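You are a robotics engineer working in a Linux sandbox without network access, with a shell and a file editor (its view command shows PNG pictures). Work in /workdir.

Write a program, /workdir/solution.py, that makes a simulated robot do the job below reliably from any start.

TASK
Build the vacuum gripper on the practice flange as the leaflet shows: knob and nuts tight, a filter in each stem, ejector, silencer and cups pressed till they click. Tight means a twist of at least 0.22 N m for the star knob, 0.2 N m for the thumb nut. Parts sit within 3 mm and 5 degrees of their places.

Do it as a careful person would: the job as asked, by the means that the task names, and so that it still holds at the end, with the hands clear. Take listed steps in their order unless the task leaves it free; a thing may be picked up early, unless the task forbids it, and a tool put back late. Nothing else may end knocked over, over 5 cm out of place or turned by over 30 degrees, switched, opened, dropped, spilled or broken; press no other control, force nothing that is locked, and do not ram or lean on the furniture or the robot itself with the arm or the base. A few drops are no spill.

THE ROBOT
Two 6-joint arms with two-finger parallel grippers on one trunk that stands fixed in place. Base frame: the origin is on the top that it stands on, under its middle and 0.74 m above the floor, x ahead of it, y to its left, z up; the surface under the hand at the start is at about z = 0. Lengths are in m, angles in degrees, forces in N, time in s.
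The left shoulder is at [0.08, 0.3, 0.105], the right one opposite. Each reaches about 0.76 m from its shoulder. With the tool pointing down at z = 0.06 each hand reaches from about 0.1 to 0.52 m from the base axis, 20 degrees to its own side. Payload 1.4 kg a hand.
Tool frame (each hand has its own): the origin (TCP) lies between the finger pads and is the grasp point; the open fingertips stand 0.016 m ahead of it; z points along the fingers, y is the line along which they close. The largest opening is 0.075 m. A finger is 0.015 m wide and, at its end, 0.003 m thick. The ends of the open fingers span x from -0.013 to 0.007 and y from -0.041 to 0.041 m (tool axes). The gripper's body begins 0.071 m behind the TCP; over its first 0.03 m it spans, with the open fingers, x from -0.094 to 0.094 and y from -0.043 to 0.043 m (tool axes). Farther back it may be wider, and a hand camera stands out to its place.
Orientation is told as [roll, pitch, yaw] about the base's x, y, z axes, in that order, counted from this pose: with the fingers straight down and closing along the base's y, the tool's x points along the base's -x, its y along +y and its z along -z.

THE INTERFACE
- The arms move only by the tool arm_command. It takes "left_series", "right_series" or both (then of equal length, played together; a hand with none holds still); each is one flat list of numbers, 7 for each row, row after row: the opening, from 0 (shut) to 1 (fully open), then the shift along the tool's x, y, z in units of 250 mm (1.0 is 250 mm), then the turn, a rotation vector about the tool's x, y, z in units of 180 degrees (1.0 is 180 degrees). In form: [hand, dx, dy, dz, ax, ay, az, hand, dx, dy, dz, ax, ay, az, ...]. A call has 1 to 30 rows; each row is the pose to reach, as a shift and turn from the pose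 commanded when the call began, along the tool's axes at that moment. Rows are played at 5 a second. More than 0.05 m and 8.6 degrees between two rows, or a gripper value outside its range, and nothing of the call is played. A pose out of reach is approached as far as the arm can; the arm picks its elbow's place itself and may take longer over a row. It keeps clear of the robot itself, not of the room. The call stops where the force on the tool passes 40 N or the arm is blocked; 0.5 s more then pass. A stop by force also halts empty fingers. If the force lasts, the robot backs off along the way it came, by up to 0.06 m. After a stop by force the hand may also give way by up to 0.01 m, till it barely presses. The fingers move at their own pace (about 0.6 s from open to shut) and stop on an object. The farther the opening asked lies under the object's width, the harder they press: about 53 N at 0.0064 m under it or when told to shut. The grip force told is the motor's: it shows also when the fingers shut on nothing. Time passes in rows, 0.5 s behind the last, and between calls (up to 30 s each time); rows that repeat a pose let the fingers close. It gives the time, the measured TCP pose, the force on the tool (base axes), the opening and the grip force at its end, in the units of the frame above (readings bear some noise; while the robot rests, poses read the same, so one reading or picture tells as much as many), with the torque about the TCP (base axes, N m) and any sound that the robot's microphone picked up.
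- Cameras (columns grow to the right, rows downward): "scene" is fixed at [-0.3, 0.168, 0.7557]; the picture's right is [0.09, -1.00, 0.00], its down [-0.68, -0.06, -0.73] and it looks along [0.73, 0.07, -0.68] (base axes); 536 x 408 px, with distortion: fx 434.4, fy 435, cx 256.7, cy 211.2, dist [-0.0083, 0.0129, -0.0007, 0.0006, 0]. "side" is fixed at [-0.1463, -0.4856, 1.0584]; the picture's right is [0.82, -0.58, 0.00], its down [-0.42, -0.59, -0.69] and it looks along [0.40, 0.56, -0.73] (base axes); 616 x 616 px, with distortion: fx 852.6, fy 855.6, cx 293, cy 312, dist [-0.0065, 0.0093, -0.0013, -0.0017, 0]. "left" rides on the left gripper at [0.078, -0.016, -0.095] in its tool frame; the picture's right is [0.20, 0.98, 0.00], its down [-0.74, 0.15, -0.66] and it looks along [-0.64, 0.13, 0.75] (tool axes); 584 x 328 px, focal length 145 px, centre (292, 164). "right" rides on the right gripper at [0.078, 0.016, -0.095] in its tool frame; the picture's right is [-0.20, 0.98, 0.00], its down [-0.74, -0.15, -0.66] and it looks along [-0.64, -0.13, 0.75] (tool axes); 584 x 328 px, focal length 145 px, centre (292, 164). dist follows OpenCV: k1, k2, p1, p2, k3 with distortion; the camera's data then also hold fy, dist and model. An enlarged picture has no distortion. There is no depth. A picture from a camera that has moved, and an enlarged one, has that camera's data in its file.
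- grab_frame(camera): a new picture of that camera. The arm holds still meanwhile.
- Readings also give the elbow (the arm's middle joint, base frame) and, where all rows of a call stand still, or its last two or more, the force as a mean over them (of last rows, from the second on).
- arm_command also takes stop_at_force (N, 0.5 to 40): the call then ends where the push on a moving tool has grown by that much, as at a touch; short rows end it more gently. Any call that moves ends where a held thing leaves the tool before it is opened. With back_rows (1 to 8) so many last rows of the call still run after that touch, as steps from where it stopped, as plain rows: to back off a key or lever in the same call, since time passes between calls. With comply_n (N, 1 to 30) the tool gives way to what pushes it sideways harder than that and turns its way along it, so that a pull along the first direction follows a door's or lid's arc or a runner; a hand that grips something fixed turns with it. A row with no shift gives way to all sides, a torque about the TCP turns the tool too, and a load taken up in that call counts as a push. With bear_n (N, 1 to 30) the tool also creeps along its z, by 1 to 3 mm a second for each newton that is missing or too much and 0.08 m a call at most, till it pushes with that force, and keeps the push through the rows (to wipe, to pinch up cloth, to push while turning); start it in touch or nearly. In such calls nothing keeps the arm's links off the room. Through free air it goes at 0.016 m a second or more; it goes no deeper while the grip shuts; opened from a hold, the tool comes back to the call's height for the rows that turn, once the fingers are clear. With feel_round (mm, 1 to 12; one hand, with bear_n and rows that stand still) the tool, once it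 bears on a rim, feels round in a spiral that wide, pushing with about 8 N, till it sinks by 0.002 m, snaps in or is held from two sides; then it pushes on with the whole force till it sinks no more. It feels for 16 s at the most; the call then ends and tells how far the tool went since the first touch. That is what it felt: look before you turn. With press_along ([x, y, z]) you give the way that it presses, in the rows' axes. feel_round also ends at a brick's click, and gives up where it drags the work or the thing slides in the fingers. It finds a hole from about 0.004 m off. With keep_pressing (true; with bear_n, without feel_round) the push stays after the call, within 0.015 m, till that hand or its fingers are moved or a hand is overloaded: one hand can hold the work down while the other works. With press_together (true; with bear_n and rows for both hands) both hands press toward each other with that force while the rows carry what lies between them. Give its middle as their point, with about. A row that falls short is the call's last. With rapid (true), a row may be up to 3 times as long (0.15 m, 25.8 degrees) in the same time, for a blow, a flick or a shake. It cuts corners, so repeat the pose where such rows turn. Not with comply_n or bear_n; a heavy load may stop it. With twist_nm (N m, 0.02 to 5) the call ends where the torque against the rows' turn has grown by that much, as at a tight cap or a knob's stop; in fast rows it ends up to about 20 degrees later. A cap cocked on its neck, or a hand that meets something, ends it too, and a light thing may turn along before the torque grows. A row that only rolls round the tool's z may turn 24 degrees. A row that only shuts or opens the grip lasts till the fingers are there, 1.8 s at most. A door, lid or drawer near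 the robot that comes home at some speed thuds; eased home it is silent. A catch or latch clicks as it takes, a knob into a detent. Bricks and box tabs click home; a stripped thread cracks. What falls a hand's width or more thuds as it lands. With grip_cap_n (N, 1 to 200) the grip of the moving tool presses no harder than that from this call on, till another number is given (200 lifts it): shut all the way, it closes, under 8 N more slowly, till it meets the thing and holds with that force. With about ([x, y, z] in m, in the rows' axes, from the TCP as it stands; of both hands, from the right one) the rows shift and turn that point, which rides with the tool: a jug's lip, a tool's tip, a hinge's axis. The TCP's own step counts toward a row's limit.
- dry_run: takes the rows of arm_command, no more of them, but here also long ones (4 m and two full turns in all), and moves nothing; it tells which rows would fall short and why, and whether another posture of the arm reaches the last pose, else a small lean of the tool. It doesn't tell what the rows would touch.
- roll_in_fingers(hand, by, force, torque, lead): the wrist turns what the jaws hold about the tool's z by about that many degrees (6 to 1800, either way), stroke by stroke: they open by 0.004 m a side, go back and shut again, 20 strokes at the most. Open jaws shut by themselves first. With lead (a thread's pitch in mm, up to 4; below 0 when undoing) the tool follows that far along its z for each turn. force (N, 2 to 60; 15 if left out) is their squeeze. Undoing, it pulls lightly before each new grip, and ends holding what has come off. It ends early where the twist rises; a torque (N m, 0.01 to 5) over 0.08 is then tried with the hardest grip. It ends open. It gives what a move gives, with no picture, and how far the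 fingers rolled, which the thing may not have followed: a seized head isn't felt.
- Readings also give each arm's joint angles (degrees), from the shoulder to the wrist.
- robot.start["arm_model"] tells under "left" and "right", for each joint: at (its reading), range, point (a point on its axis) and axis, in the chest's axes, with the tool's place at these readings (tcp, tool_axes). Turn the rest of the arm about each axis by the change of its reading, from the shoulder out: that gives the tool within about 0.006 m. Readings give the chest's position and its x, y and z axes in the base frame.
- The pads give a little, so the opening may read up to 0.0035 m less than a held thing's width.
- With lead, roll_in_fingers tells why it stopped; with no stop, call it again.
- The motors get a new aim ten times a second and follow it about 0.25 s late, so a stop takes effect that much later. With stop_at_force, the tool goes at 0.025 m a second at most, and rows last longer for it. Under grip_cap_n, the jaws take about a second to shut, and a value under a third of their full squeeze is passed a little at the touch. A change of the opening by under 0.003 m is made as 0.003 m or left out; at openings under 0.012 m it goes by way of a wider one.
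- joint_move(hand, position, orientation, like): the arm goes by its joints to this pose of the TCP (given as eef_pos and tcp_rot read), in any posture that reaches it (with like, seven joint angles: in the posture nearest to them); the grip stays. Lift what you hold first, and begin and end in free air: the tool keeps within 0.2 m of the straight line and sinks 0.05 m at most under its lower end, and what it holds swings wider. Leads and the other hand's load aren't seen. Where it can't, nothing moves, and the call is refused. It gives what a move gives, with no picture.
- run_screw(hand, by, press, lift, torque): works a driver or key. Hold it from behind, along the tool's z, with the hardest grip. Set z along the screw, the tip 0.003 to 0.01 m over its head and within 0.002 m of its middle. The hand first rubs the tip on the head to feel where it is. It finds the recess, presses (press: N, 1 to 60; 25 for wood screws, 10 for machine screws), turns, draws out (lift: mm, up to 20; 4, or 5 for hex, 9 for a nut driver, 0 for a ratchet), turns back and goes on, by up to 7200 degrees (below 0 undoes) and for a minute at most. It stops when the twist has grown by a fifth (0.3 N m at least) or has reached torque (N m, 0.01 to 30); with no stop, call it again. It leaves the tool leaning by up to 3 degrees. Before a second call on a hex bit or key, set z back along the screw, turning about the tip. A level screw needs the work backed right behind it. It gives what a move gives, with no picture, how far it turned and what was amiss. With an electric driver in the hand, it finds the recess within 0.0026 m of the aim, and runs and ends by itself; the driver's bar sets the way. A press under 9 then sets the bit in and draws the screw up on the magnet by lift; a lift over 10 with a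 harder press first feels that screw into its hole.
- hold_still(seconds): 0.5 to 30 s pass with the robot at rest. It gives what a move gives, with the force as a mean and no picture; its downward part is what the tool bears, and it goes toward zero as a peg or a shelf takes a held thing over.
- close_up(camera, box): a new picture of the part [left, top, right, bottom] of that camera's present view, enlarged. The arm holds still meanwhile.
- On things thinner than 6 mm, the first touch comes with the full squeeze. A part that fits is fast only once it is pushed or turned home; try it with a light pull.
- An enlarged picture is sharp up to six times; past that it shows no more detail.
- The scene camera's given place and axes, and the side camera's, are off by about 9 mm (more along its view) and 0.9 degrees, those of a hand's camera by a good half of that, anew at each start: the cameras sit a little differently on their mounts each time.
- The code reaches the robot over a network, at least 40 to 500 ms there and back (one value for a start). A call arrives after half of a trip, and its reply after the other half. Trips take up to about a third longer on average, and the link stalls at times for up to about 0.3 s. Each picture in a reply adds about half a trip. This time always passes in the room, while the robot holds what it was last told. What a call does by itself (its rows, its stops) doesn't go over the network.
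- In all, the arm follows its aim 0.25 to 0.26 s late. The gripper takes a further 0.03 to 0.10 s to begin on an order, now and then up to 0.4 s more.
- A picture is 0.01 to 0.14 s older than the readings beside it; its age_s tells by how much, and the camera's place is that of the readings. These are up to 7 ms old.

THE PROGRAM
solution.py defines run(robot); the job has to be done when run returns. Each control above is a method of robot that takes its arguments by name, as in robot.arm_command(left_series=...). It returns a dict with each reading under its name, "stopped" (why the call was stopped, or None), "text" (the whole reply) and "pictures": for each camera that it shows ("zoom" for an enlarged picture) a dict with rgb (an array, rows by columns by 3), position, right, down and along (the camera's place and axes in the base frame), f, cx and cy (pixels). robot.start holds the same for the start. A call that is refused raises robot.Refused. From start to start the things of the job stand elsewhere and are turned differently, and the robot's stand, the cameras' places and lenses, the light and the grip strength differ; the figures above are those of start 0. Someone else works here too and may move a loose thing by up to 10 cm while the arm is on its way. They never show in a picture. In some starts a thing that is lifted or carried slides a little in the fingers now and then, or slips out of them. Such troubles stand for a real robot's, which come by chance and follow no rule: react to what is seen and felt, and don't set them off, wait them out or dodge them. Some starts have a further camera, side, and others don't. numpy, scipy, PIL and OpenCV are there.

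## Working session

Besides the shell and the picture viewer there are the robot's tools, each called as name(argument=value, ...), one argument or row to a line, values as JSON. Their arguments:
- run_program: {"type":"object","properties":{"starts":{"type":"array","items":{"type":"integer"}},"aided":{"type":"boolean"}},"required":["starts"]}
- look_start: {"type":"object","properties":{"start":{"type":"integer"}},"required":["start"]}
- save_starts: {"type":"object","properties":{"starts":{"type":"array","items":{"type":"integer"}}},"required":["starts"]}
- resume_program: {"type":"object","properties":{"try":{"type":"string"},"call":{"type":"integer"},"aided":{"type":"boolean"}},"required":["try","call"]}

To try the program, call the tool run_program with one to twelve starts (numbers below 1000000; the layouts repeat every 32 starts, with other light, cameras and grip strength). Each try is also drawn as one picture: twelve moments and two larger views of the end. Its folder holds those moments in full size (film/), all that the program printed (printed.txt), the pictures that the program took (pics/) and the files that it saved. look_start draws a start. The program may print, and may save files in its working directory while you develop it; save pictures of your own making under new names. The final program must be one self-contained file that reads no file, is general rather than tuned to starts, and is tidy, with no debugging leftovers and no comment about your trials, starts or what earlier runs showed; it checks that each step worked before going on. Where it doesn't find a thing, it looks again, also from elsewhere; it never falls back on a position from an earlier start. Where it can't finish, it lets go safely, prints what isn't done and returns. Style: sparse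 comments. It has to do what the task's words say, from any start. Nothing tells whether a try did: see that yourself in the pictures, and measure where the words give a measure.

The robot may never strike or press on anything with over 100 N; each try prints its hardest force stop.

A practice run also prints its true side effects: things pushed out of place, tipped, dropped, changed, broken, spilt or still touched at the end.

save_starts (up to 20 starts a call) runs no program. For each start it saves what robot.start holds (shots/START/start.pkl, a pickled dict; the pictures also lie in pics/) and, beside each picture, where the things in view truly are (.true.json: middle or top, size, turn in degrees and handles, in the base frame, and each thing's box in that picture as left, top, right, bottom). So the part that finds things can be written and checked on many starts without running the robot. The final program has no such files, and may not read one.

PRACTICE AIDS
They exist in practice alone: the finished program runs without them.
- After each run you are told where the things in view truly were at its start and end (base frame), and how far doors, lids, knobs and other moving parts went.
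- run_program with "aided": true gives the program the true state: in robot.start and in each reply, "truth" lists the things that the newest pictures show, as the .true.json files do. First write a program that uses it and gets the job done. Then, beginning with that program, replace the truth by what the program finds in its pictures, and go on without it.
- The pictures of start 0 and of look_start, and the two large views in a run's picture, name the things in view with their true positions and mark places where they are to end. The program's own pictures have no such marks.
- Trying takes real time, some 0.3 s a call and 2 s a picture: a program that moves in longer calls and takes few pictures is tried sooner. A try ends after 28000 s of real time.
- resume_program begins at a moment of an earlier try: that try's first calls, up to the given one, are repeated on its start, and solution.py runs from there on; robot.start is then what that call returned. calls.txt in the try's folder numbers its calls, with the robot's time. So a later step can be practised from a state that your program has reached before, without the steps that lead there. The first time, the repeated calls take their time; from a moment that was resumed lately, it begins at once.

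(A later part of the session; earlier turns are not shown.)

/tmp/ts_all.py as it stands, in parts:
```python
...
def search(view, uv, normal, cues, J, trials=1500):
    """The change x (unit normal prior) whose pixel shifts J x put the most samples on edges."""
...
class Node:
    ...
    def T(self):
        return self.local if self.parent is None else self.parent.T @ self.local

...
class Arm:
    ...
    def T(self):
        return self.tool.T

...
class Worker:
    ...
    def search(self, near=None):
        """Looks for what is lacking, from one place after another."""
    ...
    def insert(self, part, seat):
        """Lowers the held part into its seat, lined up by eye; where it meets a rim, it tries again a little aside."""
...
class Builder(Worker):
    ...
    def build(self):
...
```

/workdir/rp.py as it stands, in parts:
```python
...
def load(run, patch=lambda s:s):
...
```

```bash
cd /workdir; cat src/dbg.py; cat ts.py; for r in runs/05[26]_start*; do echo $r $(grep -c "loosened" $r/notes.txt); done | head -0; python3 - <<'E'
import re,glob
# held-part looks with low support over all whole-job runs
for r in sorted(glob.glob('runs/05[26]_start*')):
    L=open(r+'/notes.txt').read().split('\n')
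    held=None
    for i,l in enumerate(L):
        m=re.search(r'took (\w+)',l)
        if m: held=m.group(1); t0=l
        if '=====' in l or 'inspect' in l or 'stroke 0 ' in l or 'press ' in l: held=None
        m=re.search(r'loosened (\w+) ([\d.]+) -> ([\d.]+)',l)
        if m and held==m.group(1) and float(m.group(2))<0.45:
            print(r[5:],l)
E
```

```text
import pickle, sys, types, os, time, traceback
np.set_printoptions(precision=2, suppress=True, linewidth=250)
LOG, NOTES, KEEP = [], None, True


def note(*a):
    print(f'[{SPY.n} {SPY.clock:.0f}]', *a, file=NOTES, flush=True)


class Spy:
    def __init__(self, robot):
        self.robot, self.n, self.start, self.Refused, self.truth, self.clock = robot, 0, robot.start, robot.Refused, {}, 0
        self.text = open('texts.txt', 'w')

    def __getattr__(self, name):
        def call(**a):
            r = getattr(self.robot, name)(**a)
            self.n += 1
            self.clock = r.get('clock', self.clock)
            if KEEP:
                slim = {k: v for k, v in r.items() if k != 'pictures'}
                slim['pictures'] = {c: dict(p, rgb=cv2.imencode('.png', p['rgb'])[1]) for c, p in (r.get('pictures') or {}).items()}
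                LOG.append((self.n, name, a, slim))
            if r.get('truth'): self.truth = r['truth']
            lines = [l for l in r['text'].split('\n') if not l.startswith(('left_', 'right_', 'chest', 'clock', 'truth', 'left joints', 'right joints'))]
            print(self.n, r.get('clock'), name, {k: v for k, v in a.items() if 'series' not in k}, r['stopped'], ' | '.join(lines)[:600], file=self.text, flush=True)
            if r.get('heard') or r['stopped']: note('HEARD' if r.get('heard') else 'STOP', r.get('heard'), r['stopped'])
            return r
        return call


class Dump(pickle.Pickler):
    def persistent_id(self, o):
        if isinstance(o, Spy): return ('spy', '')
        if isinstance(o, Shape): return ('shape', [k for k, v in SHAPES.items() if v is o][0])
        if isinstance(o, type) and globals().get(o.__name__) is o: return ('class', o.__name__)


class Load(pickle.Unpickler):
    def persistent_load(self, p):
        return SPY if p[0] == 'spy' else SHAPES[p[1]] if p[0] == 'shape' else globals()[p[1]]


def checkpoint(builder, seat):
    if seat.done: return
    for c in builder.cell.belief.nodes:
        if isinstance(c, Camera): c.lens.rgb = c.lens.image = c.lens.blocked = None; c.lens.slopes = {}
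    if KEEP:
        with open(f'ck_{SPY.n}.pkl', 'wb') as f: Dump(f).dump(builder)
    note('=====', seat.kind, builder.seats.index(seat), 'real %.0f' % (time.time() - T0), 'cpu %.0f' % time.process_time())


def restore(run, n):
    SPY.n = n
    return Load(open(f'/workdir/runs/{run}/ck_{n}.pkl', 'rb')).load()


def draw(fit, things):
    name = ' '.join(f'{t.kind[:4]}{int(s * 100)}/{n}' for t, s, n in zip(things, fit.support, fit.count) if n >= 12)
    note('   look', fit.view.camera.name, name, 'x2 %.0f' % (fit.x @ fit.x), '' if fit.sound() else 'UNSOUND')
    if not KEEP: return
    os.makedirs('fits', exist_ok=True)
    im = cv2.resize(fit.view.rgb[:, :, ::-1].copy(), None, fx=1.5, fy=1.5, interpolation=cv2.INTER_CUBIC)
    uv = fit.samples()[0]
    found = getattr(fit, 'found', [])
    for u, f in zip(uv, found if len(found) == len(uv) else np.zeros(len(uv), bool)):
        cv2.circle(im, tuple(int(x) for x in np.round(((u + 0.5) * 1.5 - 0.5) * 16)), 10, (0, 255, 255) if f else (255, 0, 255), -1, cv2.LINE_AA, 4)
    cv2.putText(im, f'{SPY.n} {name}', (4, 16), 0, 0.5, (0, 0, 255), 1)
    k = 0
    while os.path.exists(f'fits/{SPY.n:04d}_{k}.jpg'): k += 1
    cv2.imwrite(f'fits/{SPY.n:04d}_{k}.jpg', im)


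def show(T):
    return f'{np.round(T[:3, 3] * 1e3, 1)} {np.round(np.degrees(Rotation.from_matrix(T[:3, :3]).as_euler("xyz")), 1)}'


main = run


def run(robot):
    global SPY, NOTES, T0
    NOTES, SPY, T0 = open('notes.txt', 'w'), Spy(robot), time.time()
    try:
        main(SPY)
    except Exception:
        print(traceback.format_exc()[-1500:])
    finally:
        pickle.dump(LOG, open('log.pkl', 'wb'))
        print('calls', SPY.n, 'real', round(time.time() - T0), 'cpu', round(time.process_time()))
"""Offline test of the stray finder on logged drops: ts.py run [checkpoints]"""
import sys, os, re, pickle, time, types, cv2, numpy as np
src=''.join(open(f'/workdir/src/{n}.py').read() for n in 'kin shapes vision world room arm find plan skills job dbg'.split())
m=types.ModuleType('solution'); sys.modules['solution']=m; g=m.__dict__; open('/tmp/ts_all.py','w').write(src); exec(compile(src,'/tmp/ts_all.py','exec'),g)
run=sys.argv[1]; d=f'/workdir/runs/{run}'; L={n:(nm,a,r) for n,nm,a,r in pickle.load(open(d+'/log.pkl','rb'))}
os.makedirs('/tmp/ts',exist_ok=True); os.chdir('/tmp/ts'); g['SPY']=types.SimpleNamespace(n=0,clock=0); g['NOTES']=sys.stdout; g['KEEP']=False
def pic(n): p=list(L[n][2]['pictures'].values())[0]; return dict(p,rgb=cv2.imdecode(p['rgb'],1))
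globals().update({k:g[k] for k in g if not k.startswith('__') and k not in('run','main','m')})
ims=[]
for mm in re.finditer(r'\[(\d+) \d+\] DROPPED (\w+)',open(d+'/notes.txt').read()):
    n,kind=int(mm[1]),mm[2]
    if len(sys.argv)>2 and str(n) not in sys.argv[2:] and kind not in sys.argv[2:]: continue
    b=g['restore'](run,n); cell=b.cell; cams={c.name:c for c in [b.arm.camera]+cell.fixed}
    print('=====',n,kind,[(np.round(np.array(t['centre'])*1e3).tolist(),t.get('tilt')) for t in L[n+1][2]['truth'] if t['name'].endswith(kind)])
    views=[cell.view(cams[L[k][1]['camera']],pic(k)) for k in range(n+1,n+5) if L[k][0]!='arm_command']
    for v in views: cell.match(v); v.T=v.camera.T
    for v in views[1:]:
        print('      --',v.camera.name)
        for q in stray_patches(cell,v,kind):
            if True:
                cell.snap=lambda *a:v; f=identify(cell,v.camera,kind,q)
                if f is None or f.support[0]<0.6 or f.count[0]<45: continue
                q=f.bodies[0].middle()
                im=v.rgb[:,:,::-1].copy(); uv=f.samples()[0]
                for u,ok in zip(uv,getattr(f,'found',[0]*len(uv))): cv2.circle(im,tuple(int(x) for x in u*16),10,(0,255,255) if ok else (255,0,255),-1,cv2.LINE_AA,4)
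                c=np.clip(v.project(q),0,[v.w,v.h]).astype(int); im=np.pad(im,((100,100),(100,100),(0,0)))[c[1]:c[1]+200,c[0]:c[0]+200].copy()
                cv2.putText(im,f'{n} {kind[:4]} {v.camera.name} {f.support[0]:.2f}/{f.count[0]}',(2,12),0,0.4,(0,0,255),1); cv2.putText(im,'%.0f %.0f %.0f L%.0f'%(*q*1e3,np.degrees(lean_of(f.bodies[0].T))),(2,195),0,0.45,(255,0,0),1); ims.append(im)
while len(ims)%8: ims.append(0*ims[0])
if ims: cv2.imwrite('/workdir/v/m.png',np.vstack([np.hstack(ims[i:i+8]) for i in range(0,len(ims),8)]))
052_start100 [65 82]    loosened keeper 0.35 -> 0.49
052_start100 [499 839]    loosened nut 0.04 -> 0.88
052_start100 [750 1273]    loosened cup 0.34 -> 0.37
052_start100 [787 1335]    loosened cup 0.22 -> 0.80
052_start100 [815 1380]    loosened cup 0.19 -> 0.80
052_start100 [842 1422]    loosened cup 0.25 -> 0.71
052_start101 [529 1054]    loosened silencer 0.44 -> 0.43
052_start102 [727 1220]    loosened cup 0.32 -> 0.88
052_start102 [758 1266]    loosened cup 0.21 -> 0.88
052_start102 [792 1322]    loosened cup 0.20 -> 0.81
052_start103 [975 1681]    loosened cup 0.44 -> 0.84
052_start103 [1006 1729]    loosened cup 0.41 -> 0.90
052_start103 [1068 1822]    loosened cup 0.19 -> 0.85
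052_start103 [1090 1851]    loosened cup 0.37 -> 0.41
052_start103 [1092 1856]    loosened cup 0.44 -> 0.57
052_start104 [797 1538]    loosened cup 0.20 -> 0.88
052_start104 [830 1602]    loosened cup 0.31 -> 0.82
052_start105 [817 1434]    loosened cup 0.20 -> 0.84
052_start106 [751 1375]    loosened cup 0.35 -> 0.88
052_start106 [808 1482]    loosened cup 0.41 -> 0.50
052_start107 [747 1287]    loosened cup 0.40 -> 0.55
052_start107 [783 1348]    loosened cup 0.19 -> 0.83
052_start107 [813 1396]    loosened cup 0.35 -> 0.89
052_start96 [133 206]    loosened frame 0.14 -> 0.83
052_start96 [719 1405]    loosened filter 0.40 -> 0.42
052_start96 [721 1405]    loosened filter 0.44 -> 0.76
052_start96 [846 1643]    loosened cup 0.38 -> 0.42
052_start96 [883 1717]    loosened cup 0.22 -> 0.83
052_start96 [909 1764]    loosened cup 0.44 -> 0.55
052_start96 [943 1822]    loosened cup 0.25 -> 0.72
052_start97 [807 1430]    loosened cup 0.18 -> 0.86
052_start97 [836 1478]    loosened cup 0.20 -> 0.83
052_start97 [894 1574]    loosened cup 0.28 -> 0.90
052_start98 [804 1345]    loosened cup 0.38 -> 0.41
052_start98 [833 1393]    loosened cup 0.34 -> 0.37
052_start98 [867 1453]    loosened cup 0.19 -> 0.17
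052_start98 [870 1460]    loosened cup 0.14 -> 0.13
052_start99 [502 878]    loosened silencer 0.44 -> 0.44
052_start99 [655 1076]    loosened cup 0.11 -> 0.10
052_start99 [686 1116]    loosened cup 0.32 -> 0.82
052_start99 [749 1216]    loosened cup 0.34 -> 0.87
056_start108 [822 1528]    loosened cup 0.20 -> 0.88
056_start108 [847 1570]    loosened cup 0.29 -> 0.31
056_start108 [849 1575]    loosened cup 0.33 -> 0.53
056_start108 [885 1635]    loosened cup 0.15 -> 0.39
056_start109 [834 1624]    loosened cup 0.22 -> 0.86
056_start110 [372 717]    loosened keeper 0.09 -> 0.76
056_start110 [407 783]    loosened nut 0.00 -> 0.00
056_start110 [524 1027]    loosened nut 0.44 -> 0.45
056_start110 [531 1038]    loosened nut 0.41 -> 0.44
056_start110 [805 1581]    loosened cup 0.29 -> 0.84
056_start110 [832 1632]    loosened cup 0.41 -> 0.37
056_start110 [869 1702]    loosened cup 0.34 -> 0.84
056_start110 [898 1756]    loosened cup 0.38 -> 0.84
056_start111 [110 182]    loosened cup 0.36 -> 0.35
056_start111 [769 1528]    loosened cup 0.22 -> 0.83
056_start111 [828 1640]    loosened cup 0.26 -> 0.87
056_start111 [856 1687]    loosened cup 0.20 -> 0.84
056_start112 [729 1192]    loosened cup 0.33 -> 0.44
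056_start112 [762 1244]    loosened cup 0.22 -> 0.89
056_start112 [786 1281]    loosened cup 0.25 -> 0.00
056_start113 [90 111]    loosened frame 0.15 -> 0.89
056_start113 [205 344]    loosened stem 0.28 -> 0.87
056_start113 [255 423]    loosened stem 0.18 -> 0.16
056_start113 [258 427]    loosened stem 0.10 -> 0.28
056_start113 [261 433]    loosened stem 0.09 -> 0.08
056_start113 [266 442]    loosened stem 0.03 -> 0.03
056_start113 [267 442]    loosened stem 0.07 -> 0.06
056_start113 [268 442]    loosened stem 0.09 -> 0.09
056_start113 [271 449]    loosened stem 0.08 -> 0.39
056_start113 [277 461]    loosened stem 0.11 -> 0.30
056_start113 [280 467]    loosened stem 0.09 -> 0.14
056_start113 [285 476]    loosened stem 0.10 -> 0.10
056_start113 [288 482]    loosened stem 0.09 -> 0.09
056_start113 [294 494]    loosened stem 0.12 -> 0.13
056_start113 [297 500]    loosened stem 0.10 -> 0.13
056_start113 [303 512]    loosened stem 0.10 -> 0.06
056_start113 [306 518]    loosened stem 0.10 -> 0.09
056_start113 [311 527]    loosened stem 0.12 -> 0.07
056_start113 [314 533]    loosened stem 0.08 -> 0.08
056_start113 [319 542]    loosened stem 0.11 -> 0.29
056_start113 [322 548]    loosened stem 0.09 -> 0.08
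056_start113 [328 560]    loosened stem 0.11 -> 0.30
056_start113 [331 566]    loosened stem 0.09 -> 0.47
056_start113 [336 575]    loosened stem 0.09 -> 0.45
056_start113 [339 581]    loosened stem 0.09 -> 0.11
056_start113 [345 593]    loosened stem 0.09 -> 0.09
056_start113 [348 599]    loosened stem 0.11 -> 0.09
056_start113 [358 614]    loosened stem 0.04 -> 0.30
056_start113 [381 630]    loosened stem 0.03 -> 0.00
056_start113 [385 633]    loosened stem 0.04 -> 0.00
056_start113 [398 645]    loosened stem 0.03 -> 0.02
056_start113 [402 647]    loosened stem 0.02 -> 0.00
056_start114 [107 143]    loosened cup 0.17 -> 0.41
056_start114 [270 448]    loosened stem 0.23 -> 0.86
056_start114 [827 1422]    loosened cup 0.26 -> 0.89
056_start114 [858 1475]    loosened cup 0.41 -> 0.82
056_start114 [891 1538]    loosened cup 0.14 -> 0.50
056_start114 [894 1545]    loosened cup 0.17 -> 0.44
056_start115 [293 494]    loosened stem 0.34 -> 0.51
056_start115 [295 495]    loosened stem 0.25 -> 0.74
056_start115 [751 1300]    loosened cup 0.13 -> 0.50
056_start115 [785 1357]    loosened cup 0.38 -> 0.84
056_start115 [816 1410]    loosened cup 0.37 -> 0.85
056_start115 [842 1449]    loosened cup 0.28 -> 0.88
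056_start116 [296 484]    loosened stem 0.06 -> 0.80
056_start116 [790 1296]    loosened cup 0.38 -> 0.42
056_start116 [851 1394]    loosened cup 0.13 -> 0.36
056_start117 [728 1191]    loosened cup 0.36 -> 0.54
056_start117 [767 1250]    loosened cup 0.43 -> 0.56
056_start117 [802 1307]    loosened cup 0.27 -> 0.86
056_start117 [827 1343]    loosened cup 0.40 -> 0.55
056_start118 [748 1401]    loosened cup 0.22 -> 0.89
056_start118 [778 1455]    loosened cup 0.28 -> 0.86
056_start118 [857 1591]    loosened cup 0.37 -> 0.50
056_start119 [841 1432]    loosened cup 0.35 -> 0.87
056_start119 [880 1494]    loosened cup 0.18 -> 0.83
056_start119 [913 1549]    loosened cup 0.44 -> 0.87
```

```bash
cd /workdir; cat rp.py; cat src/plan.py
```

```text
"""Replays a run from a checkpoint with its own solution.py; returns the module's globals for hooks."""
import sys, os, pickle, cv2, numpy as np, types, io
class End(BaseException): pass
def load(run, patch=lambda s:s):
    d=f'/workdir/runs/{run}'
    LOG={n:(nm,a,r) for n,nm,a,r in pickle.load(open(d+'/log.pkl','rb'))}
    os.makedirs('/tmp/rp/'+run,exist_ok=True); os.chdir('/tmp/rp/'+run)
    m=types.ModuleType('solution'); sys.modules['solution']=m; g=m.__dict__
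    exec(compile(patch(open(d+'/solution.py').read()),'s','exec'),g)
    def rows(a): return len(a.get('left_series',a.get('right_series',[])))//7
    class Fake:
        Refused=RuntimeError; start={}
        def __getattr__(s,name):
            def call(**a):
                if g['SPY'].n+1 not in LOG: raise End
                nm,aa,r=LOG[g['SPY'].n+1]
                if nm!=name: print('diverged',g['SPY'].n+1,nm,name); raise End
                return dict(r,pictures={c:dict(p,rgb=cv2.imdecode(p['rgb'],1)) for c,p in r['pictures'].items()})
            return call
    def shake(n):
        if n not in LOG or LOG[n][0]!='arm_command': return False
        a=LOG[n][1]; s=np.array(a.get('left_series',a.get('right_series'))).reshape(-1,7)
        if len(s)<11: return False
        d=np.diff(s[-11:,4:],axis=0); return ((d[:7]*d[1:8]).sum(1)<0).all()
    g['Arm'].off=lambda self,T: 1.0 if shake(g['SPY'].n+1) else 0.0
    g['SPY']=g['Spy'](Fake()); g['NOTES']=open('notes.txt','w'); g['KEEP']=False; g['T0']=0
    cks=sorted(int(f[3:-4]) for f in os.listdir(d) if f.startswith('ck_'))
    return g,LOG,cks


# ---------------------------------------------------------------- planning

# Per kind, in mm: the fingertips' height over the part's origin, its width in the grip, the opening to come at it with,
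# and the heights over its seat at which it meets what takes it and at which it comes to rest.
Part = collections.namedtuple('Part', 'floor width opening entry rest')
PARTS = {kind: Part(*np.array(sizes) * MM) for kind, sizes in {
    'frame': (5, 48, 68, 30, 0), 'knob': (6, 34, 48, 14, 7), 'stem': (19, 21, 36, 10, 0), 'keeper': (1.5, 33, 50, 36, 0),
    'nut': (7, 25, 37, 12, 5), 'silencer': (15, 17, 33, 10, 0), 'ejector': (15, 21, 36, 10, 0), 'filter': (18, 10.5, 26, 12, 0),
    'cup': (13, 38, 58, 20, 0)}.items()}
THREADS = {'knob': (1.25 * MM, 0.55), 'nut': (1.0 * MM, 0.45)}  # pitch, and the twist to read (N m), friction included
SNAPS = ('silencer', 'ejector', 'cup')
HEADINGS = {'frame': (0.0, math.pi), 'keeper': (math.pi / 2, -math.pi / 2)}
TILTS = np.radians([16, 10, 22, 28, 3, 33, 37, 41, 45, -6, -14, -22, -29])
SLEWS = np.radians(np.arange(-105, 106, 15))
HOVER, APPROACH = 0.045, 0.028
TURNING_TILTS = np.radians([*range(-48, -30, 2), *range(-30, 36, 6), *range(36, 51, 2)])
HOOK = np.array([0.002, 0, 0.012])
HOOK_SLEWS, HOOK_ROLLS = np.radians([0, -5, 5, -9, 9, -13, 13, -22, 22]), np.radians([-60, 60, -40, 40, -78, 78, -92, 92])
TIP_CORNERS = np.array([(-7, 0, 13), (6, 0, 13)]) * MM

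# The tool's pose in the part's frame, the part's turn in its seat, and how far the hand can turn it on from there.
Grip = collections.namedtuple('Grip', 'cost hold turn stroke tilt', defaults=(0, 0, 0))
NO_GRIP = Grip(math.inf, None)
Drag = collections.namedtuple('Drag', 'tips end angles play')


class Seat(Node):
    """A place for a part, on a thing or on the table."""

    def __init__(self, kind, local, parent=None, entry=0.0, final=False):
        super().__init__(local, parent)
        self.kind, self.entry, self.final = kind, entry, final
        self.part, self.grip, self.done, self.failed = None, NO_GRIP, False, []


def stance(kind, heading, tilt):
    R = tool_axes(heading, tilt)
    p = -0.012 * R[:, 2]
    p[2] = PARTS[kind].floor + 0.013 * math.cos(tilt) + 0.007 * abs(math.sin(tilt))
    return pose(p, R)


def best_heading(room, kind, T, tilt, rises, limit, headings):
    """The cost and heading of the handiest stance at a part's pose."""
    bearing, best = room.arm.bearing(T[:3, 3]) - yaw_of(T), (math.inf, 0.0)
    for cost, heading in sorted((0.12 * abs(wrap(h - bearing)), h) for h in headings or bearing + SLEWS):
        if cost >= best[0]:
            break
        strain = room.strain(T @ stance(kind, heading, tilt), PARTS[kind].opening, rises, min(limit, best[0] - cost))
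        if strain < limit:
            best = min(best, (cost + strain, heading))
    return best


def best_stroke(room, kind, T, tilt, rises, limit):
    """The cost, first heading and length of the longest clockwise stroke at a seat."""
    bearing, step = room.arm.bearing(T[:3, 3]) - yaw_of(T), math.radians(10)
    first, best = None, (math.inf, 0.0, 0.0)
    for heading in bearing + step * np.arange(10, -11, -1):
        if room.strain(T @ stance(kind, heading, tilt), PARTS[kind].opening, rises if first is None else rises[:1], limit) >= limit:
            first = None
        elif first is None:
            first = heading
        elif first - heading > 4.5 * step:
            best = min(best, (1.5 / (first - heading), first, first - heading))
    return best


def taking_cost(arm, kind, T, bodies, limit, tilts=TILTS):
    room = Room(arm, bodies + [Body(kind, T)])
    return min(best_heading(room, kind, T, tilt, (0, HOVER), limit, HEADINGS.get(kind))[0] + abs(tilt) for tilt in tilts)


def pressing_hold(arm, part, bodies):
    """The handiest hold from which a seated part can be pressed home, or None."""
    room, found = Room(arm, bodies), []
    bearing = arm.bearing(part.p) - yaw_of(part.T)
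    for tilt, slew in itertools.product(TILTS, SLEWS):
        hold = stance(part.kind, bearing + slew, tilt)
        if arm.can_press(part.T @ hold, part.p):
            strain = room.strain(part.T @ hold, PARTS[part.kind].opening, (0, HOVER / 2, HOVER), 0.95)
            if strain < 0.95:
                found.append((strain + abs(tilt - 0.2) + 0.12 * abs(slew), len(found), hold))
    return min(found)[2] if found else None


def liftable(arm, part, bodies):
    lift = np.vstack([apply(raised(part.T, rise), part.shape.points) for rise in (0.02, 0.035, 0.05, 0.07)])
    room = Room(arm, bodies)
    return room.clearance(lift, room.things).min() > (-0.002 if toppled(part.T) else 0.003)


def plan(arm, source, seat, before, after, limit):
    """The best grip to take a part from a pose, among the bodies before, to a seat, among the bodies after."""
    kind, best = seat.kind, NO_GRIP
    part, goal = Body(kind, source), Body(kind, seat.T)
    if toppled(source) or not liftable(arm, part, before):
        return best
    here, there = Room(arm, before + [part]), Room(arm, after + [goal])
    rises = (0, seat.entry, seat.entry + APPROACH)
    for tilt in TILTS:
        for headings in [[h] for h in HEADINGS[kind]] if kind == 'frame' else [HEADINGS.get(kind)]:
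            cost = 0.5 * abs(tilt - TILTS[0]) + 0.3 * seat.failed.count(tilt) + 0.2 * (seat.final and kind in SNAPS and tilt > 0.5)
            if cost < best.cost:
                taking, heading = best_heading(here, kind, source, tilt, (0, HOVER / 2, HOVER), limit, headings)
                cost += taking
            if cost >= best.cost:
                continue
            if seat.final and kind in THREADS:
                giving, last, stroke = best_stroke(there, kind, seat.T, tilt, rises, limit)
            else:
                giving, last, stroke = *best_heading(there, kind, seat.T, tilt, rises, limit, headings), 0
            if cost + giving < best.cost:
                best = Grip(cost + giving, stance(kind, heading, tilt), last - heading, stroke, tilt)
    return best


def free_spots(arm, part, bodies):
    """Poses on the bench with room around them for a part, the handiest first."""
    flange, room, shape = arm.cell.all('flange')[0], Room(arm, bodies), part.shape
    rim = shape.points[::1 + len(shape.points) // 40] * [1, 1, 0]
    turns, spots = np.radians([0, 25, -25] if part.kind in OBLONG else [0]), []
    for x, y, turn in itertools.product(np.arange(-0.39, 0.4, 0.03), np.arange(-0.3, 0.13, 0.03), turns):
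        p = apply(flange.T, [x, y, 0]) * [1, 1, 0] - shape.bottom * UP
        if 0.22 < arm.away(p) < 0.44:
            T = pose(p, rz(min((arm.bearing(p) + turn - h for h in HEADINGS.get(part.kind, [0])), key=lambda a: abs(wrap(a - yaw_of(part.T))))))
            room_left = room.clearance(np.vstack([apply(T, rim + z * UP) for z in (0.01, 0.045)])).min()
            if room_left > 0.02 and apply(inv(flange.T) @ T, rim)[:, 1].min() > -0.33:
                spots.append((0.5 * np.linalg.norm(p - part.p) + 0.1 * abs(turn) - 5 * min(room_left, 0.06), len(spots), T))
    return [T for *_, T in sorted(spots)]


def pinch(part, waist, heading, tilt):
    """The tool's pose with the pads on a waist of a round part in any pose, and their tips clear of what it rests on."""
    R = tool_axes(heading, tilt)
    T = pose(apply(part.T, waist * MM * UP) - 0.007 * R[:, 2], R)
    return raised(T, max(0, part.floor() + 0.002 - apply(T, TIP_CORNERS)[:, 2].min()))


def pinches(arm, part, bodies, lean, limit):
    """The handiest holds on a round part from which the hand can put it down at a lean, each with the hand's tilt then."""
    kind, axis, room, found = part.kind, part.T[:3, 2], Room(arm, bodies + [part]), []
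    slack = math.radians(RESTS[kind].slack if lean == 0 else 12)
    headings = arm.bearing(part.middle()) + SLEWS if axis[2] < -0.99 else math.atan2(axis[1], axis[0]) + np.array([0, math.pi])
    for waist in RESTS[kind].waists:
        for heading, tilt in itertools.product(headings, TURNING_TILTS):
            T, ends = pinch(part, waist, heading, tilt), []
            hold = inv(part.T) @ T
            for last in TURNING_TILTS:
                R = tool_axes(0, last) @ hold[:3, :3].T
                miss = abs(lean_of(R) - math.radians(lean)) / slack
                low = 1 - lowest(placed(resting(kind, R, part.T[:3, 3], 0) @ hold, room.sole)) / 0.018 if miss < 1 else math.inf
                ends += [(0.4 * miss + max(0, low) + 0.3 * abs(last), last)] * bool(low < limit)
            strain = room.strain(T, PARTS[kind].opening, (0, HOVER / 2, HOVER), limit) if ends else math.inf
            found += [(strain + 0.2 * abs(tilt) + cost, len(found), last, hold) for cost, last in sorted(ends)[:1] if strain < limit]
        if found:
            return [(last, hold) for *_, last, hold in sorted(found)[:4]]
    return []


def landings(arm, kind, holds, bodies, spots, limit):
    """Seats, with their grips, in which a pinched part can be put down; spot by spot, the handiest first."""
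    room = Room(arm, bodies)
    for spot, slew in itertools.product(spots, sorted(SLEWS, key=abs)):
        for last, hold in holds:
            seat = Seat(kind, resting(kind, tool_axes(arm.bearing(spot) + slew, last) @ hold[:3, :3].T, spot, 0))
            seat.grip = Grip(room.strain(seat.T @ hold, PARTS[kind].opening, (0, APPROACH), limit), hold)
            if seat.grip.cost < limit:
                yield seat
                break


def plan_turn(arm, part, bodies, spots):
    """The next step that brings a toppled part upright: a quarter turn, or else a move to where that can be made."""
    lying = RESTS[part.kind].leans[1]
    now, then = (180, lying) if lean_of(part.T) > 2.4 else (lying, 0)
    for lean, limit in itertools.product((then, now), (0.7, 0.9)) if liftable(arm, part, bodies) else ():
        seats = landings(arm, part.kind, pinches(arm, part, bodies, lean, limit), bodies, spots, limit)
        for seat in itertools.islice(seats, 0, 150, 7 if lean == 180 else 1):
            R = rz(math.atan2(seat.T[1, 2], seat.T[0, 2])) @ ry(math.radians(lean))
            laid = Body(part.kind, resting(part.kind, R, Body(part.kind, seat.T).middle(), 0))
            if lean == then or pinches(arm, laid, bodies, then, 0.7):
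                return seat
    return None


def hook_pose(arm, tip, slew, tilt, roll):
    R = tool_axes(arm.bearing(tip) + slew, tilt) @ rz(roll)
    return pose(tip - R @ HOOK, R)


def hook_point(arm, keeper):
    """Where shut fingertips catch a keeper: in its nearer hole."""
    hole = min((apply(keeper.T, [0, s * STEM_AT[1] * MM, 0]) for s in (-1, 1)), key=arm.away)
    return hole + 0.001 * rz(arm.bearing(hole))[:, 0] + 0.003 * UP


def drag_path(arm, keeper, veer, bend):
    """Places of the fingertips, which sink to the table, veer aside for some steps and then head for the arm's foot,
    and poses of the keeper, which trails them."""
    tips, poses = [hook_point(arm, keeper)], [pose(keeper.p * [1, 1, 0])]
    for step in range(16):
        tip = (tips[-1] - 0.02 * rz(arm.bearing(tips[-1]) + veer * (step < bend))[:, 0]) * [1, 1, 0]
        x, y, _ = trail = unit(poses[-1][:3, 3] - tip)
        poses.append(pose(tip + 0.06 * trail, rz(math.atan2(x, -y))))
        tips.append(tip + max(0.0005, tips[-1][2] - 0.007) * UP)
    return tips, poses


def eased(arm, start, tip, slew, tilt, roll):
    """The hand straightens up as it comes nearer."""
    return hook_pose(arm, tip, slew, math.asin(max(0.4, math.sin(tilt) - 2.6 * (arm.away(start) - arm.away(tip)))), roll)


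def hook_angles(room, start, liked):
    """Slews, tilts and rolls at which the hand can hook a point, the handiest and those with the liked roll first."""
    found = []
    for slew, roll in itertools.product(HOOK_SLEWS, HOOK_ROLLS):
        best = (math.inf, 0.0)
        for tilt in itertools.takewhile(lambda tilt: tilt < best[1] + 0.1 or best[0] == math.inf, np.radians(np.arange(28, 73, 1.2))):
            strain = room.strain(hook_pose(room.arm, start, slew, tilt, roll), 0, (0, 0.024), 1)
            if strain < 1:
                best = min(best, (2 * strain + tilt, tilt))
        if best[0] < math.inf:
            found.append((best[0] + 0.5 * abs(slew) + 0.3 * abs(abs(roll) - 1.05) - 0.4 * (roll == liked), slew, best[1], roll))
    return [angles for _, *angles in sorted(found)]


def plan_drag(arm, keeper, bodies, play, roll=None):
    """The path and the hand's angles by which a far keeper can be drawn to where the hand can take it,
    even if it comes to lie turned by the play (degrees) and that many millimetres short."""
    start, room = hook_point(arm, keeper), Room(arm, bodies)
    outward, ways = unit((start - keeper.p) * [1, 1, 0]), []
    for veer, bend in [(0, 0)] + list(itertools.product(np.radians([-12, 12, -24, 24, -36, 36, -48, 48, -60]), (4, 9))):
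        tips, poses = drag_path(arm, keeper, veer, bend)
        if (tips[1] - start) @ outward < 0.002:
            continue
        swept = np.array([apply(T, [[0, y, 0.005] for y in (-0.055, 0, 0.06)]) for T in poses])
        margins = np.minimum.accumulate(room.clearance(swept[3:].reshape(-1, 3)).reshape(-1, 3).min(1))
        ways += [(0.3 * abs(veer) + 0.03 * n - 10 * min(margins[n - 3], 0.05), tips[:n + 1], poses[n])
                 for n in range(4, len(tips), 2) if margins[n - 3] > 0.027 and arm.away(poses[n][:3, 3]) < 0.61]
    choices = hook_angles(room, start, roll)
    for limit, (_, tips, end) in itertools.product((0.6, 0.9), sorted(ways, key=lambda way: way[0]) if choices else []):
        short = play * MM * rz(arm.bearing(end[:3, 3]))[:, 0]
        ends = [end] + [nudged(end, np.r_[short, 0, 0, math.radians(s * play)]) for s in (-1, 1)]
        if all(taking_cost(arm, 'keeper', T, bodies, 0.6 if T is end else 0.8, np.radians([16, 28, 35, 41, 45])) < math.inf for T in ends):
            for angles in choices:
                if all(room.strain(eased(arm, start, tip, *angles), 0) < limit for tip in tips[:1:-2]):
                    return Drag(tips, end, angles, play)
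    return None
```

```bash
cd /workdir; cat > sl.py <<'E'
import sys, numpy as np
sys.path.insert(0,'/workdir')
import rp
run,n=sys.argv[1],int(sys.argv[2])
g,LOG,cks=rp.load(run)
ck=max(c for c in cks if c<n)
b=g['restore'](run,ck)
W=g['Worker']; old=W.look
def look(self,part,*a,**k):
    held=part is self.arm.held; A=part.local.copy()
    s=old(self,part,*a,**k)
    if held and n-3<=g['SPY'].n<=n+5:
        d=g['gap'](A,part.local); down=self.arm.T[:3,:3].T@[0,0,-1]
        print(run,g['SPY'].n,part.kind,'%.2f'%(s or 0),np.round(d[:3]*1e3,1),np.round(np.degrees(d[3:]),1),'down',np.round(down,2))
    if g['SPY'].n>n+5: raise rp.End
    return s
W.look=look
try: b.build()
except rp.End: pass
E
for a in "052_start100 499" "052_start96 133" "056_start110 372" "056_start110 407" "056_start113 90" "056_start113 205" "056_start114 270" "056_start115 293" "056_start116 296" "052_start98 867" "052_start99 655" "056_start108 885" "056_start114 891" "056_start116 851" "056_start119 841"; do (python3 sl.py $a > /tmp/sl_${a// /_}.txt 2>&1 &) ; done; sleep 25; cat /tmp/sl_0*.txt; nproc
```

```text
056_start119 838 cup 0.69 [-0.1 -0.   0.2] [-0.  0.  0.] down [0.54 0.01 0.84]
056_start119 841 cup 0.87 [ 1.   0.9 -1.5] [ 0.6  0.9 -0.4] down [0.54 0.01 0.84]
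056_start119 844 cup 0.87 [-0.   0.   0.1] [0. 0. 0.] down [0.55 0.   0.83]
2
```

```bash
sleep 45; pgrep -f sl.py | wc -l; cat /tmp/sl_0*.txt
```

```text
0
052_start100 499 nut 0.88 [1.1 0.  7.5] [ 0.1  1.  -0. ] down [0.17 0.01 0.98]
052_start100 501 nut 0.98 [-0.  0.  0.] [ 0.  0. -0.] down [0.19 0.01 0.98]
052_start100 504 nut 0.84 [ 0.  0. -0.] [ 0.  0. -0.] down [ 0.19 -0.    0.98]
052_start96 131 frame 0.87 [0.5 0.2 0.1] [-0.   0.1  0. ] down [0.54 0.01 0.84]
052_start96 133 frame 0.83 [3.5 0.1 6.1] [0.1 0.3 0.3] down [ 0.57 -0.02  0.82]
052_start96 136 frame 0.89 [ 0.   0.  -0.1] [-0.1 -0.1  0. ] down [ 0.6  -0.01  0.8 ]
052_start96 137 frame 0.99 [-0.  -0.   0.1] [-0. -0.  0.] down [ 0.6  -0.01  0.8 ]
052_start96 138 frame 0.88 [-0.1  0.   0.1] [ 0. -0. -0.] down [ 0.6  -0.01  0.8 ]
052_start98 864 cup 0.72 [-0. -0.  0.] [-0. -0.  0.] down [0.48 0.01 0.88]
052_start98 867 cup 0.19 [ 0.  0. -0.] [-0.  0.  0.] down [0.48 0.01 0.88]
052_start98 870 cup 0.14 [ 0. -0. -0.] [-0.  0.  0.] down [0.48 0.02 0.88]
052_start99 655 cup 0.11 [0. 0. 0.] [0. 0. 0.] down [0.27 0.   0.96]
052_start99 657 cup 0.72 [-2.9 -0.2  2.5] [-0.2 -0.4  0. ] down [0.28 0.   0.96]
052_start99 659 cup 0.87 [ 1.5  0.3 -2.1] [ 0.4  0.1 -0.2] down [0.27 0.   0.96]
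056_start108 883 cup 0.00 [0. 0. 0.] [0. 0. 0.] down [0.55 0.   0.84]
056_start108 885 cup 0.15 [ 0. -0.  0.] [0. 0. 0.] down [ 0.54 -0.    0.84]
056_start108 888 cup 0.80 [0.6 0.2 0.4] [-0.1  1.1  0.1] down [ 0.54 -0.    0.84]
056_start110 369 keeper 0.88 [ 0. -0. -0.] [-0. -0. -0.] down [ 0.66 -0.01  0.75]
056_start110 372 keeper 0.76 [ 1.1 -0.1  2.1] [-0.1  0.1  0.2] down [ 0.66 -0.01  0.75]
056_start110 373 keeper 0.82 [-2.  -0.2 -1. ] [ 0.2 -0.8  0.3] down [ 0.66 -0.01  0.75]
056_start110 374 keeper 0.83 [ 0.4 -0.1 -0.4] [-0.1  0.4 -0. ] down [ 0.66 -0.01  0.75]
056_start110 377 keeper 0.80 [ 0.   0.  -0.1] [-0.  0.  0.] down [ 0.66 -0.    0.75]
056_start110 407 nut 0.00 [ 0. -0. -0.] [-0. -0.  0.] down [0.28 0.   0.96]
056_start110 408 nut 0.87 [-0.1  0.   0.1] [-0. -0. -0.] down [ 0.28 -0.    0.96]
056_start110 409 nut 0.87 [-0.2  0.1  0.3] [-0.  -0.1 -0. ] down [0.28 0.   0.96]
056_start110 412 nut 0.88 [-0.1  0.   0.1] [-0. -0. -0.] down [ 0.28 -0.    0.96]
056_start113 202 stem 0.86 [-0. -0. -0.] [-0.  0.  0.] down [ 0.39 -0.01  0.92]
056_start113 205 stem 0.85 [0.8 0.  2.3] [-0.1 -1.   0. ] down [ 0.38 -0.01  0.92]
056_start113 208 stem 0.89 [-0.  0.  0.] [-0.  0.  0.] down [ 0.37 -0.    0.93]
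frame: the keeper has shifted
056_start113 88 frame 0.90 [-0.5  0.2  0.2] [ 0.2 -0.1 -0.1] down [ 0.41 -0.03  0.91]
056_start113 90 frame 0.89 [1.8 0.  3.2] [-0.1  0.1  0.5] down [ 0.43 -0.03  0.9 ]
056_start113 93 frame 0.95 [0.  0.1 0. ] [-0.1 -0.  -0. ] down [ 0.45 -0.01  0.89]
056_start113 94 frame 0.95 [-0.  0.  0.] [-0. -0.  0.] down [ 0.45 -0.01  0.89]
056_start113 95 frame 0.92 [-0.1  0.   0.1] [ 0. -0. -0.] down [ 0.45 -0.02  0.89]
056_start114 267 stem 0.91 [-0.  0.  0.] [-0.  0.  0.] down [ 0.38 -0.01  0.93]
056_start114 270 stem 0.86 [ 2.1 -0.1  3.2] [ 0.   0.7 -0. ] down [ 0.38 -0.    0.92]
056_start114 273 stem 0.87 [-0.1  0.   0. ] [-0.  -0.3  0. ] down [ 0.4  -0.    0.92]
056_start114 888 cup 0.72 [-0. -0.  0.] [-0. -0.  0.] down [0.45 0.   0.89]
056_start114 891 cup 0.14 [ 0.  0. -0.] [-0.  0.  0.] down [0.46 0.   0.89]
056_start114 894 cup 0.17 [ 0.  0. -0.] [-0. -0.  0.] down [0.47 0.01 0.88]
056_start115 291 stem 0.80 [-0.4 -0.1  0. ] [ 0.3 -0.1 -0.1] down [ 0.28 -0.    0.96]
056_start115 293 stem 0.34 [-0.  0.  0.] [-0. -0.  0.] down [ 0.28 -0.01  0.96]
056_start115 295 stem 0.74 [1.2 0.3 3.8] [-0.5 -0.3  0.2] down [ 0.28 -0.01  0.96]
056_start115 298 stem 0.75 [-0.   0.   0.1] [-0.  0.  0.] down [0.28 0.   0.96]
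056_start116 296 stem 0.80 [ 3.6  0.2 12.4] [-0.2  0.7  0.1] down [0.27 0.   0.96]
056_start116 298 stem 0.83 [-0.  0.  0.] [0. 0. 0.] down [0.29 0.   0.96]
056_start116 301 stem 0.75 [-0. -0.  0.] [ 0. -0. -0.] down [0.29 0.   0.96]
056_start116 848 cup 0.68 [-0. -0. -0.] [-0. -0.  0.] down [0.48 0.02 0.88]
056_start116 851 cup 0.13 [-0.  0. -0.] [ 0. -0. -0.] down [0.47 0.01 0.88]
056_start119 838 cup 0.69 [-0.1 -0.   0.2] [-0.  0.  0.] down [0.54 0.01 0.84]
056_start119 841 cup 0.87 [ 1.   0.9 -1.5] [ 0.6  0.9 -0.4] down [0.54 0.01 0.84]
056_start119 844 cup 0.87 [-0.   0.   0.1] [0. 0. 0.] down [0.55 0.   0.83]
```

```bash
cd /workdir; rm -f v/*.png; python3 - <<'E'
import cv2,numpy as np
fs=['052_start98/fits/0864','052_start98/fits/0867','052_start98/fits/0870','056_start114/fits/0888','056_start114/fits/0891','056_start114/fits/0894']
ims=[cv2.resize(cv2.imread('runs/'+f+'_0.jpg'),(660,370)) for f in fs]
cv2.imwrite('v/a.png',np.vstack([np.hstack(ims[:3]),np.hstack(ims[3:])]))
E
grep -n "^\[8[6-8][0-9] " runs/052_start98/notes.txt | cut -c1-170; grep -n "^\[\(88[5-9]\|89[0-9]\|90[0-9]\) " runs/056_start114/notes.txt | cut -c1-170
```

```text
616:[862 1441]    look left cup82/63 x2 22 
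617:[862 1441] lifted [ 6.5 -1.2 26.1] [-176.1   28.5    9.7] [ 0.8  0.3 -1.3]
618:[862 1441] route [(0, 7)] cost 22 worst 0.25
619:[864 1447]    loosened cup 0.72 -> 0.74
620:[864 1447]    look left flan90/211 fram95/233 tray97/48 stem53/30 stem56/16 stem77/18 stem88/70 filt77/36 sile75/100 ejec57/56 cup48/37 cup94/214 cup100/201 nut87/116
621:[867 1453]    loosened cup 0.19 -> 0.17
622:[867 1453]    look left flan75/153 fram91/136 tray100/14 stem79/24 stem95/20 stem93/49 sile62/80 cup85/128 cup99/109 nut92/113 nut95/103 cup18/165 knob58/55 keep90/70
623:[870 1460]    loosened cup 0.14 -> 0.13
624:[870 1460]    look left flan73/146 fram92/140 stem72/22 stem75/20 stem95/49 sile65/80 cup82/141 cup99/110 nut88/113 nut94/117 cup13/165 knob64/64 keep91/72 keep90/66 
625:[870 1460]   at [-0.1  0.2 25.1] [  0.1  -0.  -65.3] [-0.5 -0.3 -0.1]
626:[871 1463]   at [ 0.5  1.  10.4] [  0.    0.3 -65.9] [ 0.4 -0.3  0.3]
627:[872 1465]   at [0.4 2.1 0.2] [  0.1   0.8 -65.5] [-0.9 -1.2  5. ]
628:[875 1470] press 19 [ 0.5 -0.4 18.9] 0.0399 []
629:[876 1470] press 21.5 [ 0.   0.1 18.5] 0.0399 []
630:[877 1472] press 24 [ 1.   0.4 19.7] 0.0399 []
631:[878 1472] HEARD snap None
632:[878 1472] press 26.5 [-1.1  0.6 22.7] 0.0399 ['snap']
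633:[882 1476]    look left flan89/205 fram96/192 tray100/22 stem80/31 stem84/19 stem84/19 stem100/14 sile60/70 cup87/190 cup100/43 nut89/115 nut97/82 cup98/217 knob80/57
634:[882 1476] inspect cup 0.99 [-0.1  0.  -0. ] [  0.2   0.3 -65.6]
635:[882 1476] route [(0, 7)] cost 4 worst 0.36
646:[886 1526]    look left cup91/61 x2 13 
647:[886 1526] lifted [ 8.3 -0.9 28.5] [-167.8   25.3   28.1] [-0.1  0.1 -0.5]
648:[886 1526] route [(0, 7)] cost 20 worst 0.29
649:[888 1531]    loosened cup 0.72 -> 0.74
650:[888 1531]    look left flan91/212 fram94/237 cup95/183 cup72/111 cup99/203 nut97/122 nut79/116 tray99/117 stem84/69 stem77/18 stem51/31 filt55/38 sile80/98 ejec0/17 
651:[891 1538]    loosened cup 0.14 -> 0.50
652:[891 1538]    look left flan90/172 fram91/149 cup98/125 cup97/41 cup14/159 cup97/145 nut97/95 nut67/93 tray96/25 stem94/36 stem100/20 stem63/33 sile47/46 keep86/76 ke
653:[894 1545]    loosened cup 0.17 -> 0.44
654:[894 1545]    look left flan78/154 fram95/141 cup99/139 cup100/27 cup16/159 cup97/134 nut95/109 nut77/113 tray95/20 stem95/46 stem100/18 stem75/33 sile54/62 keep74/74
655:[896 1553]   at [ 0.4 -0.4 24.3] [ -0.   -0.2 -83.7] [0.3 1.  0.6]
656:[897 1555]   at [-0.5  0.7 10.4] [ -0.    0.2 -83.3] [ 1.1 -0.4  0. ]
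657:[898 1557]   at [-0.8  1.9 -0.2] [ -0.1   0.6 -83.4] [ 0.  -1.8  3.2]
658:[901 1560] press 19 [ 0.6  0.  18.3] 0.0389 []
659:[902 1562] press 21.5 [ 1.1 -1.  17.6] 0.0389 []
660:[903 1562] press 24 [ 0.1  0.1 20.7] 0.0389 []
661:[904 1564] HEARD snap None
662:[904 1564] press 26.5 [ 0.7 -1.8 23.1] 0.0389 ['snap']
663:[908 1568]    look left flan88/201 fram96/195 cup93/166 cup100/210 cup100/42 nut94/77 nut86/61 tray95/48 stem100/12 stem88/18 stem81/16 stem75/32 sile63/76 keep68/129
664:[908 1568] inspect cup 1.00 [-0.   0.1  0.1] [  0.    0.3 -83.5]
665:[908 1568] route [(0, 7)] cost 4 worst 0.26
```

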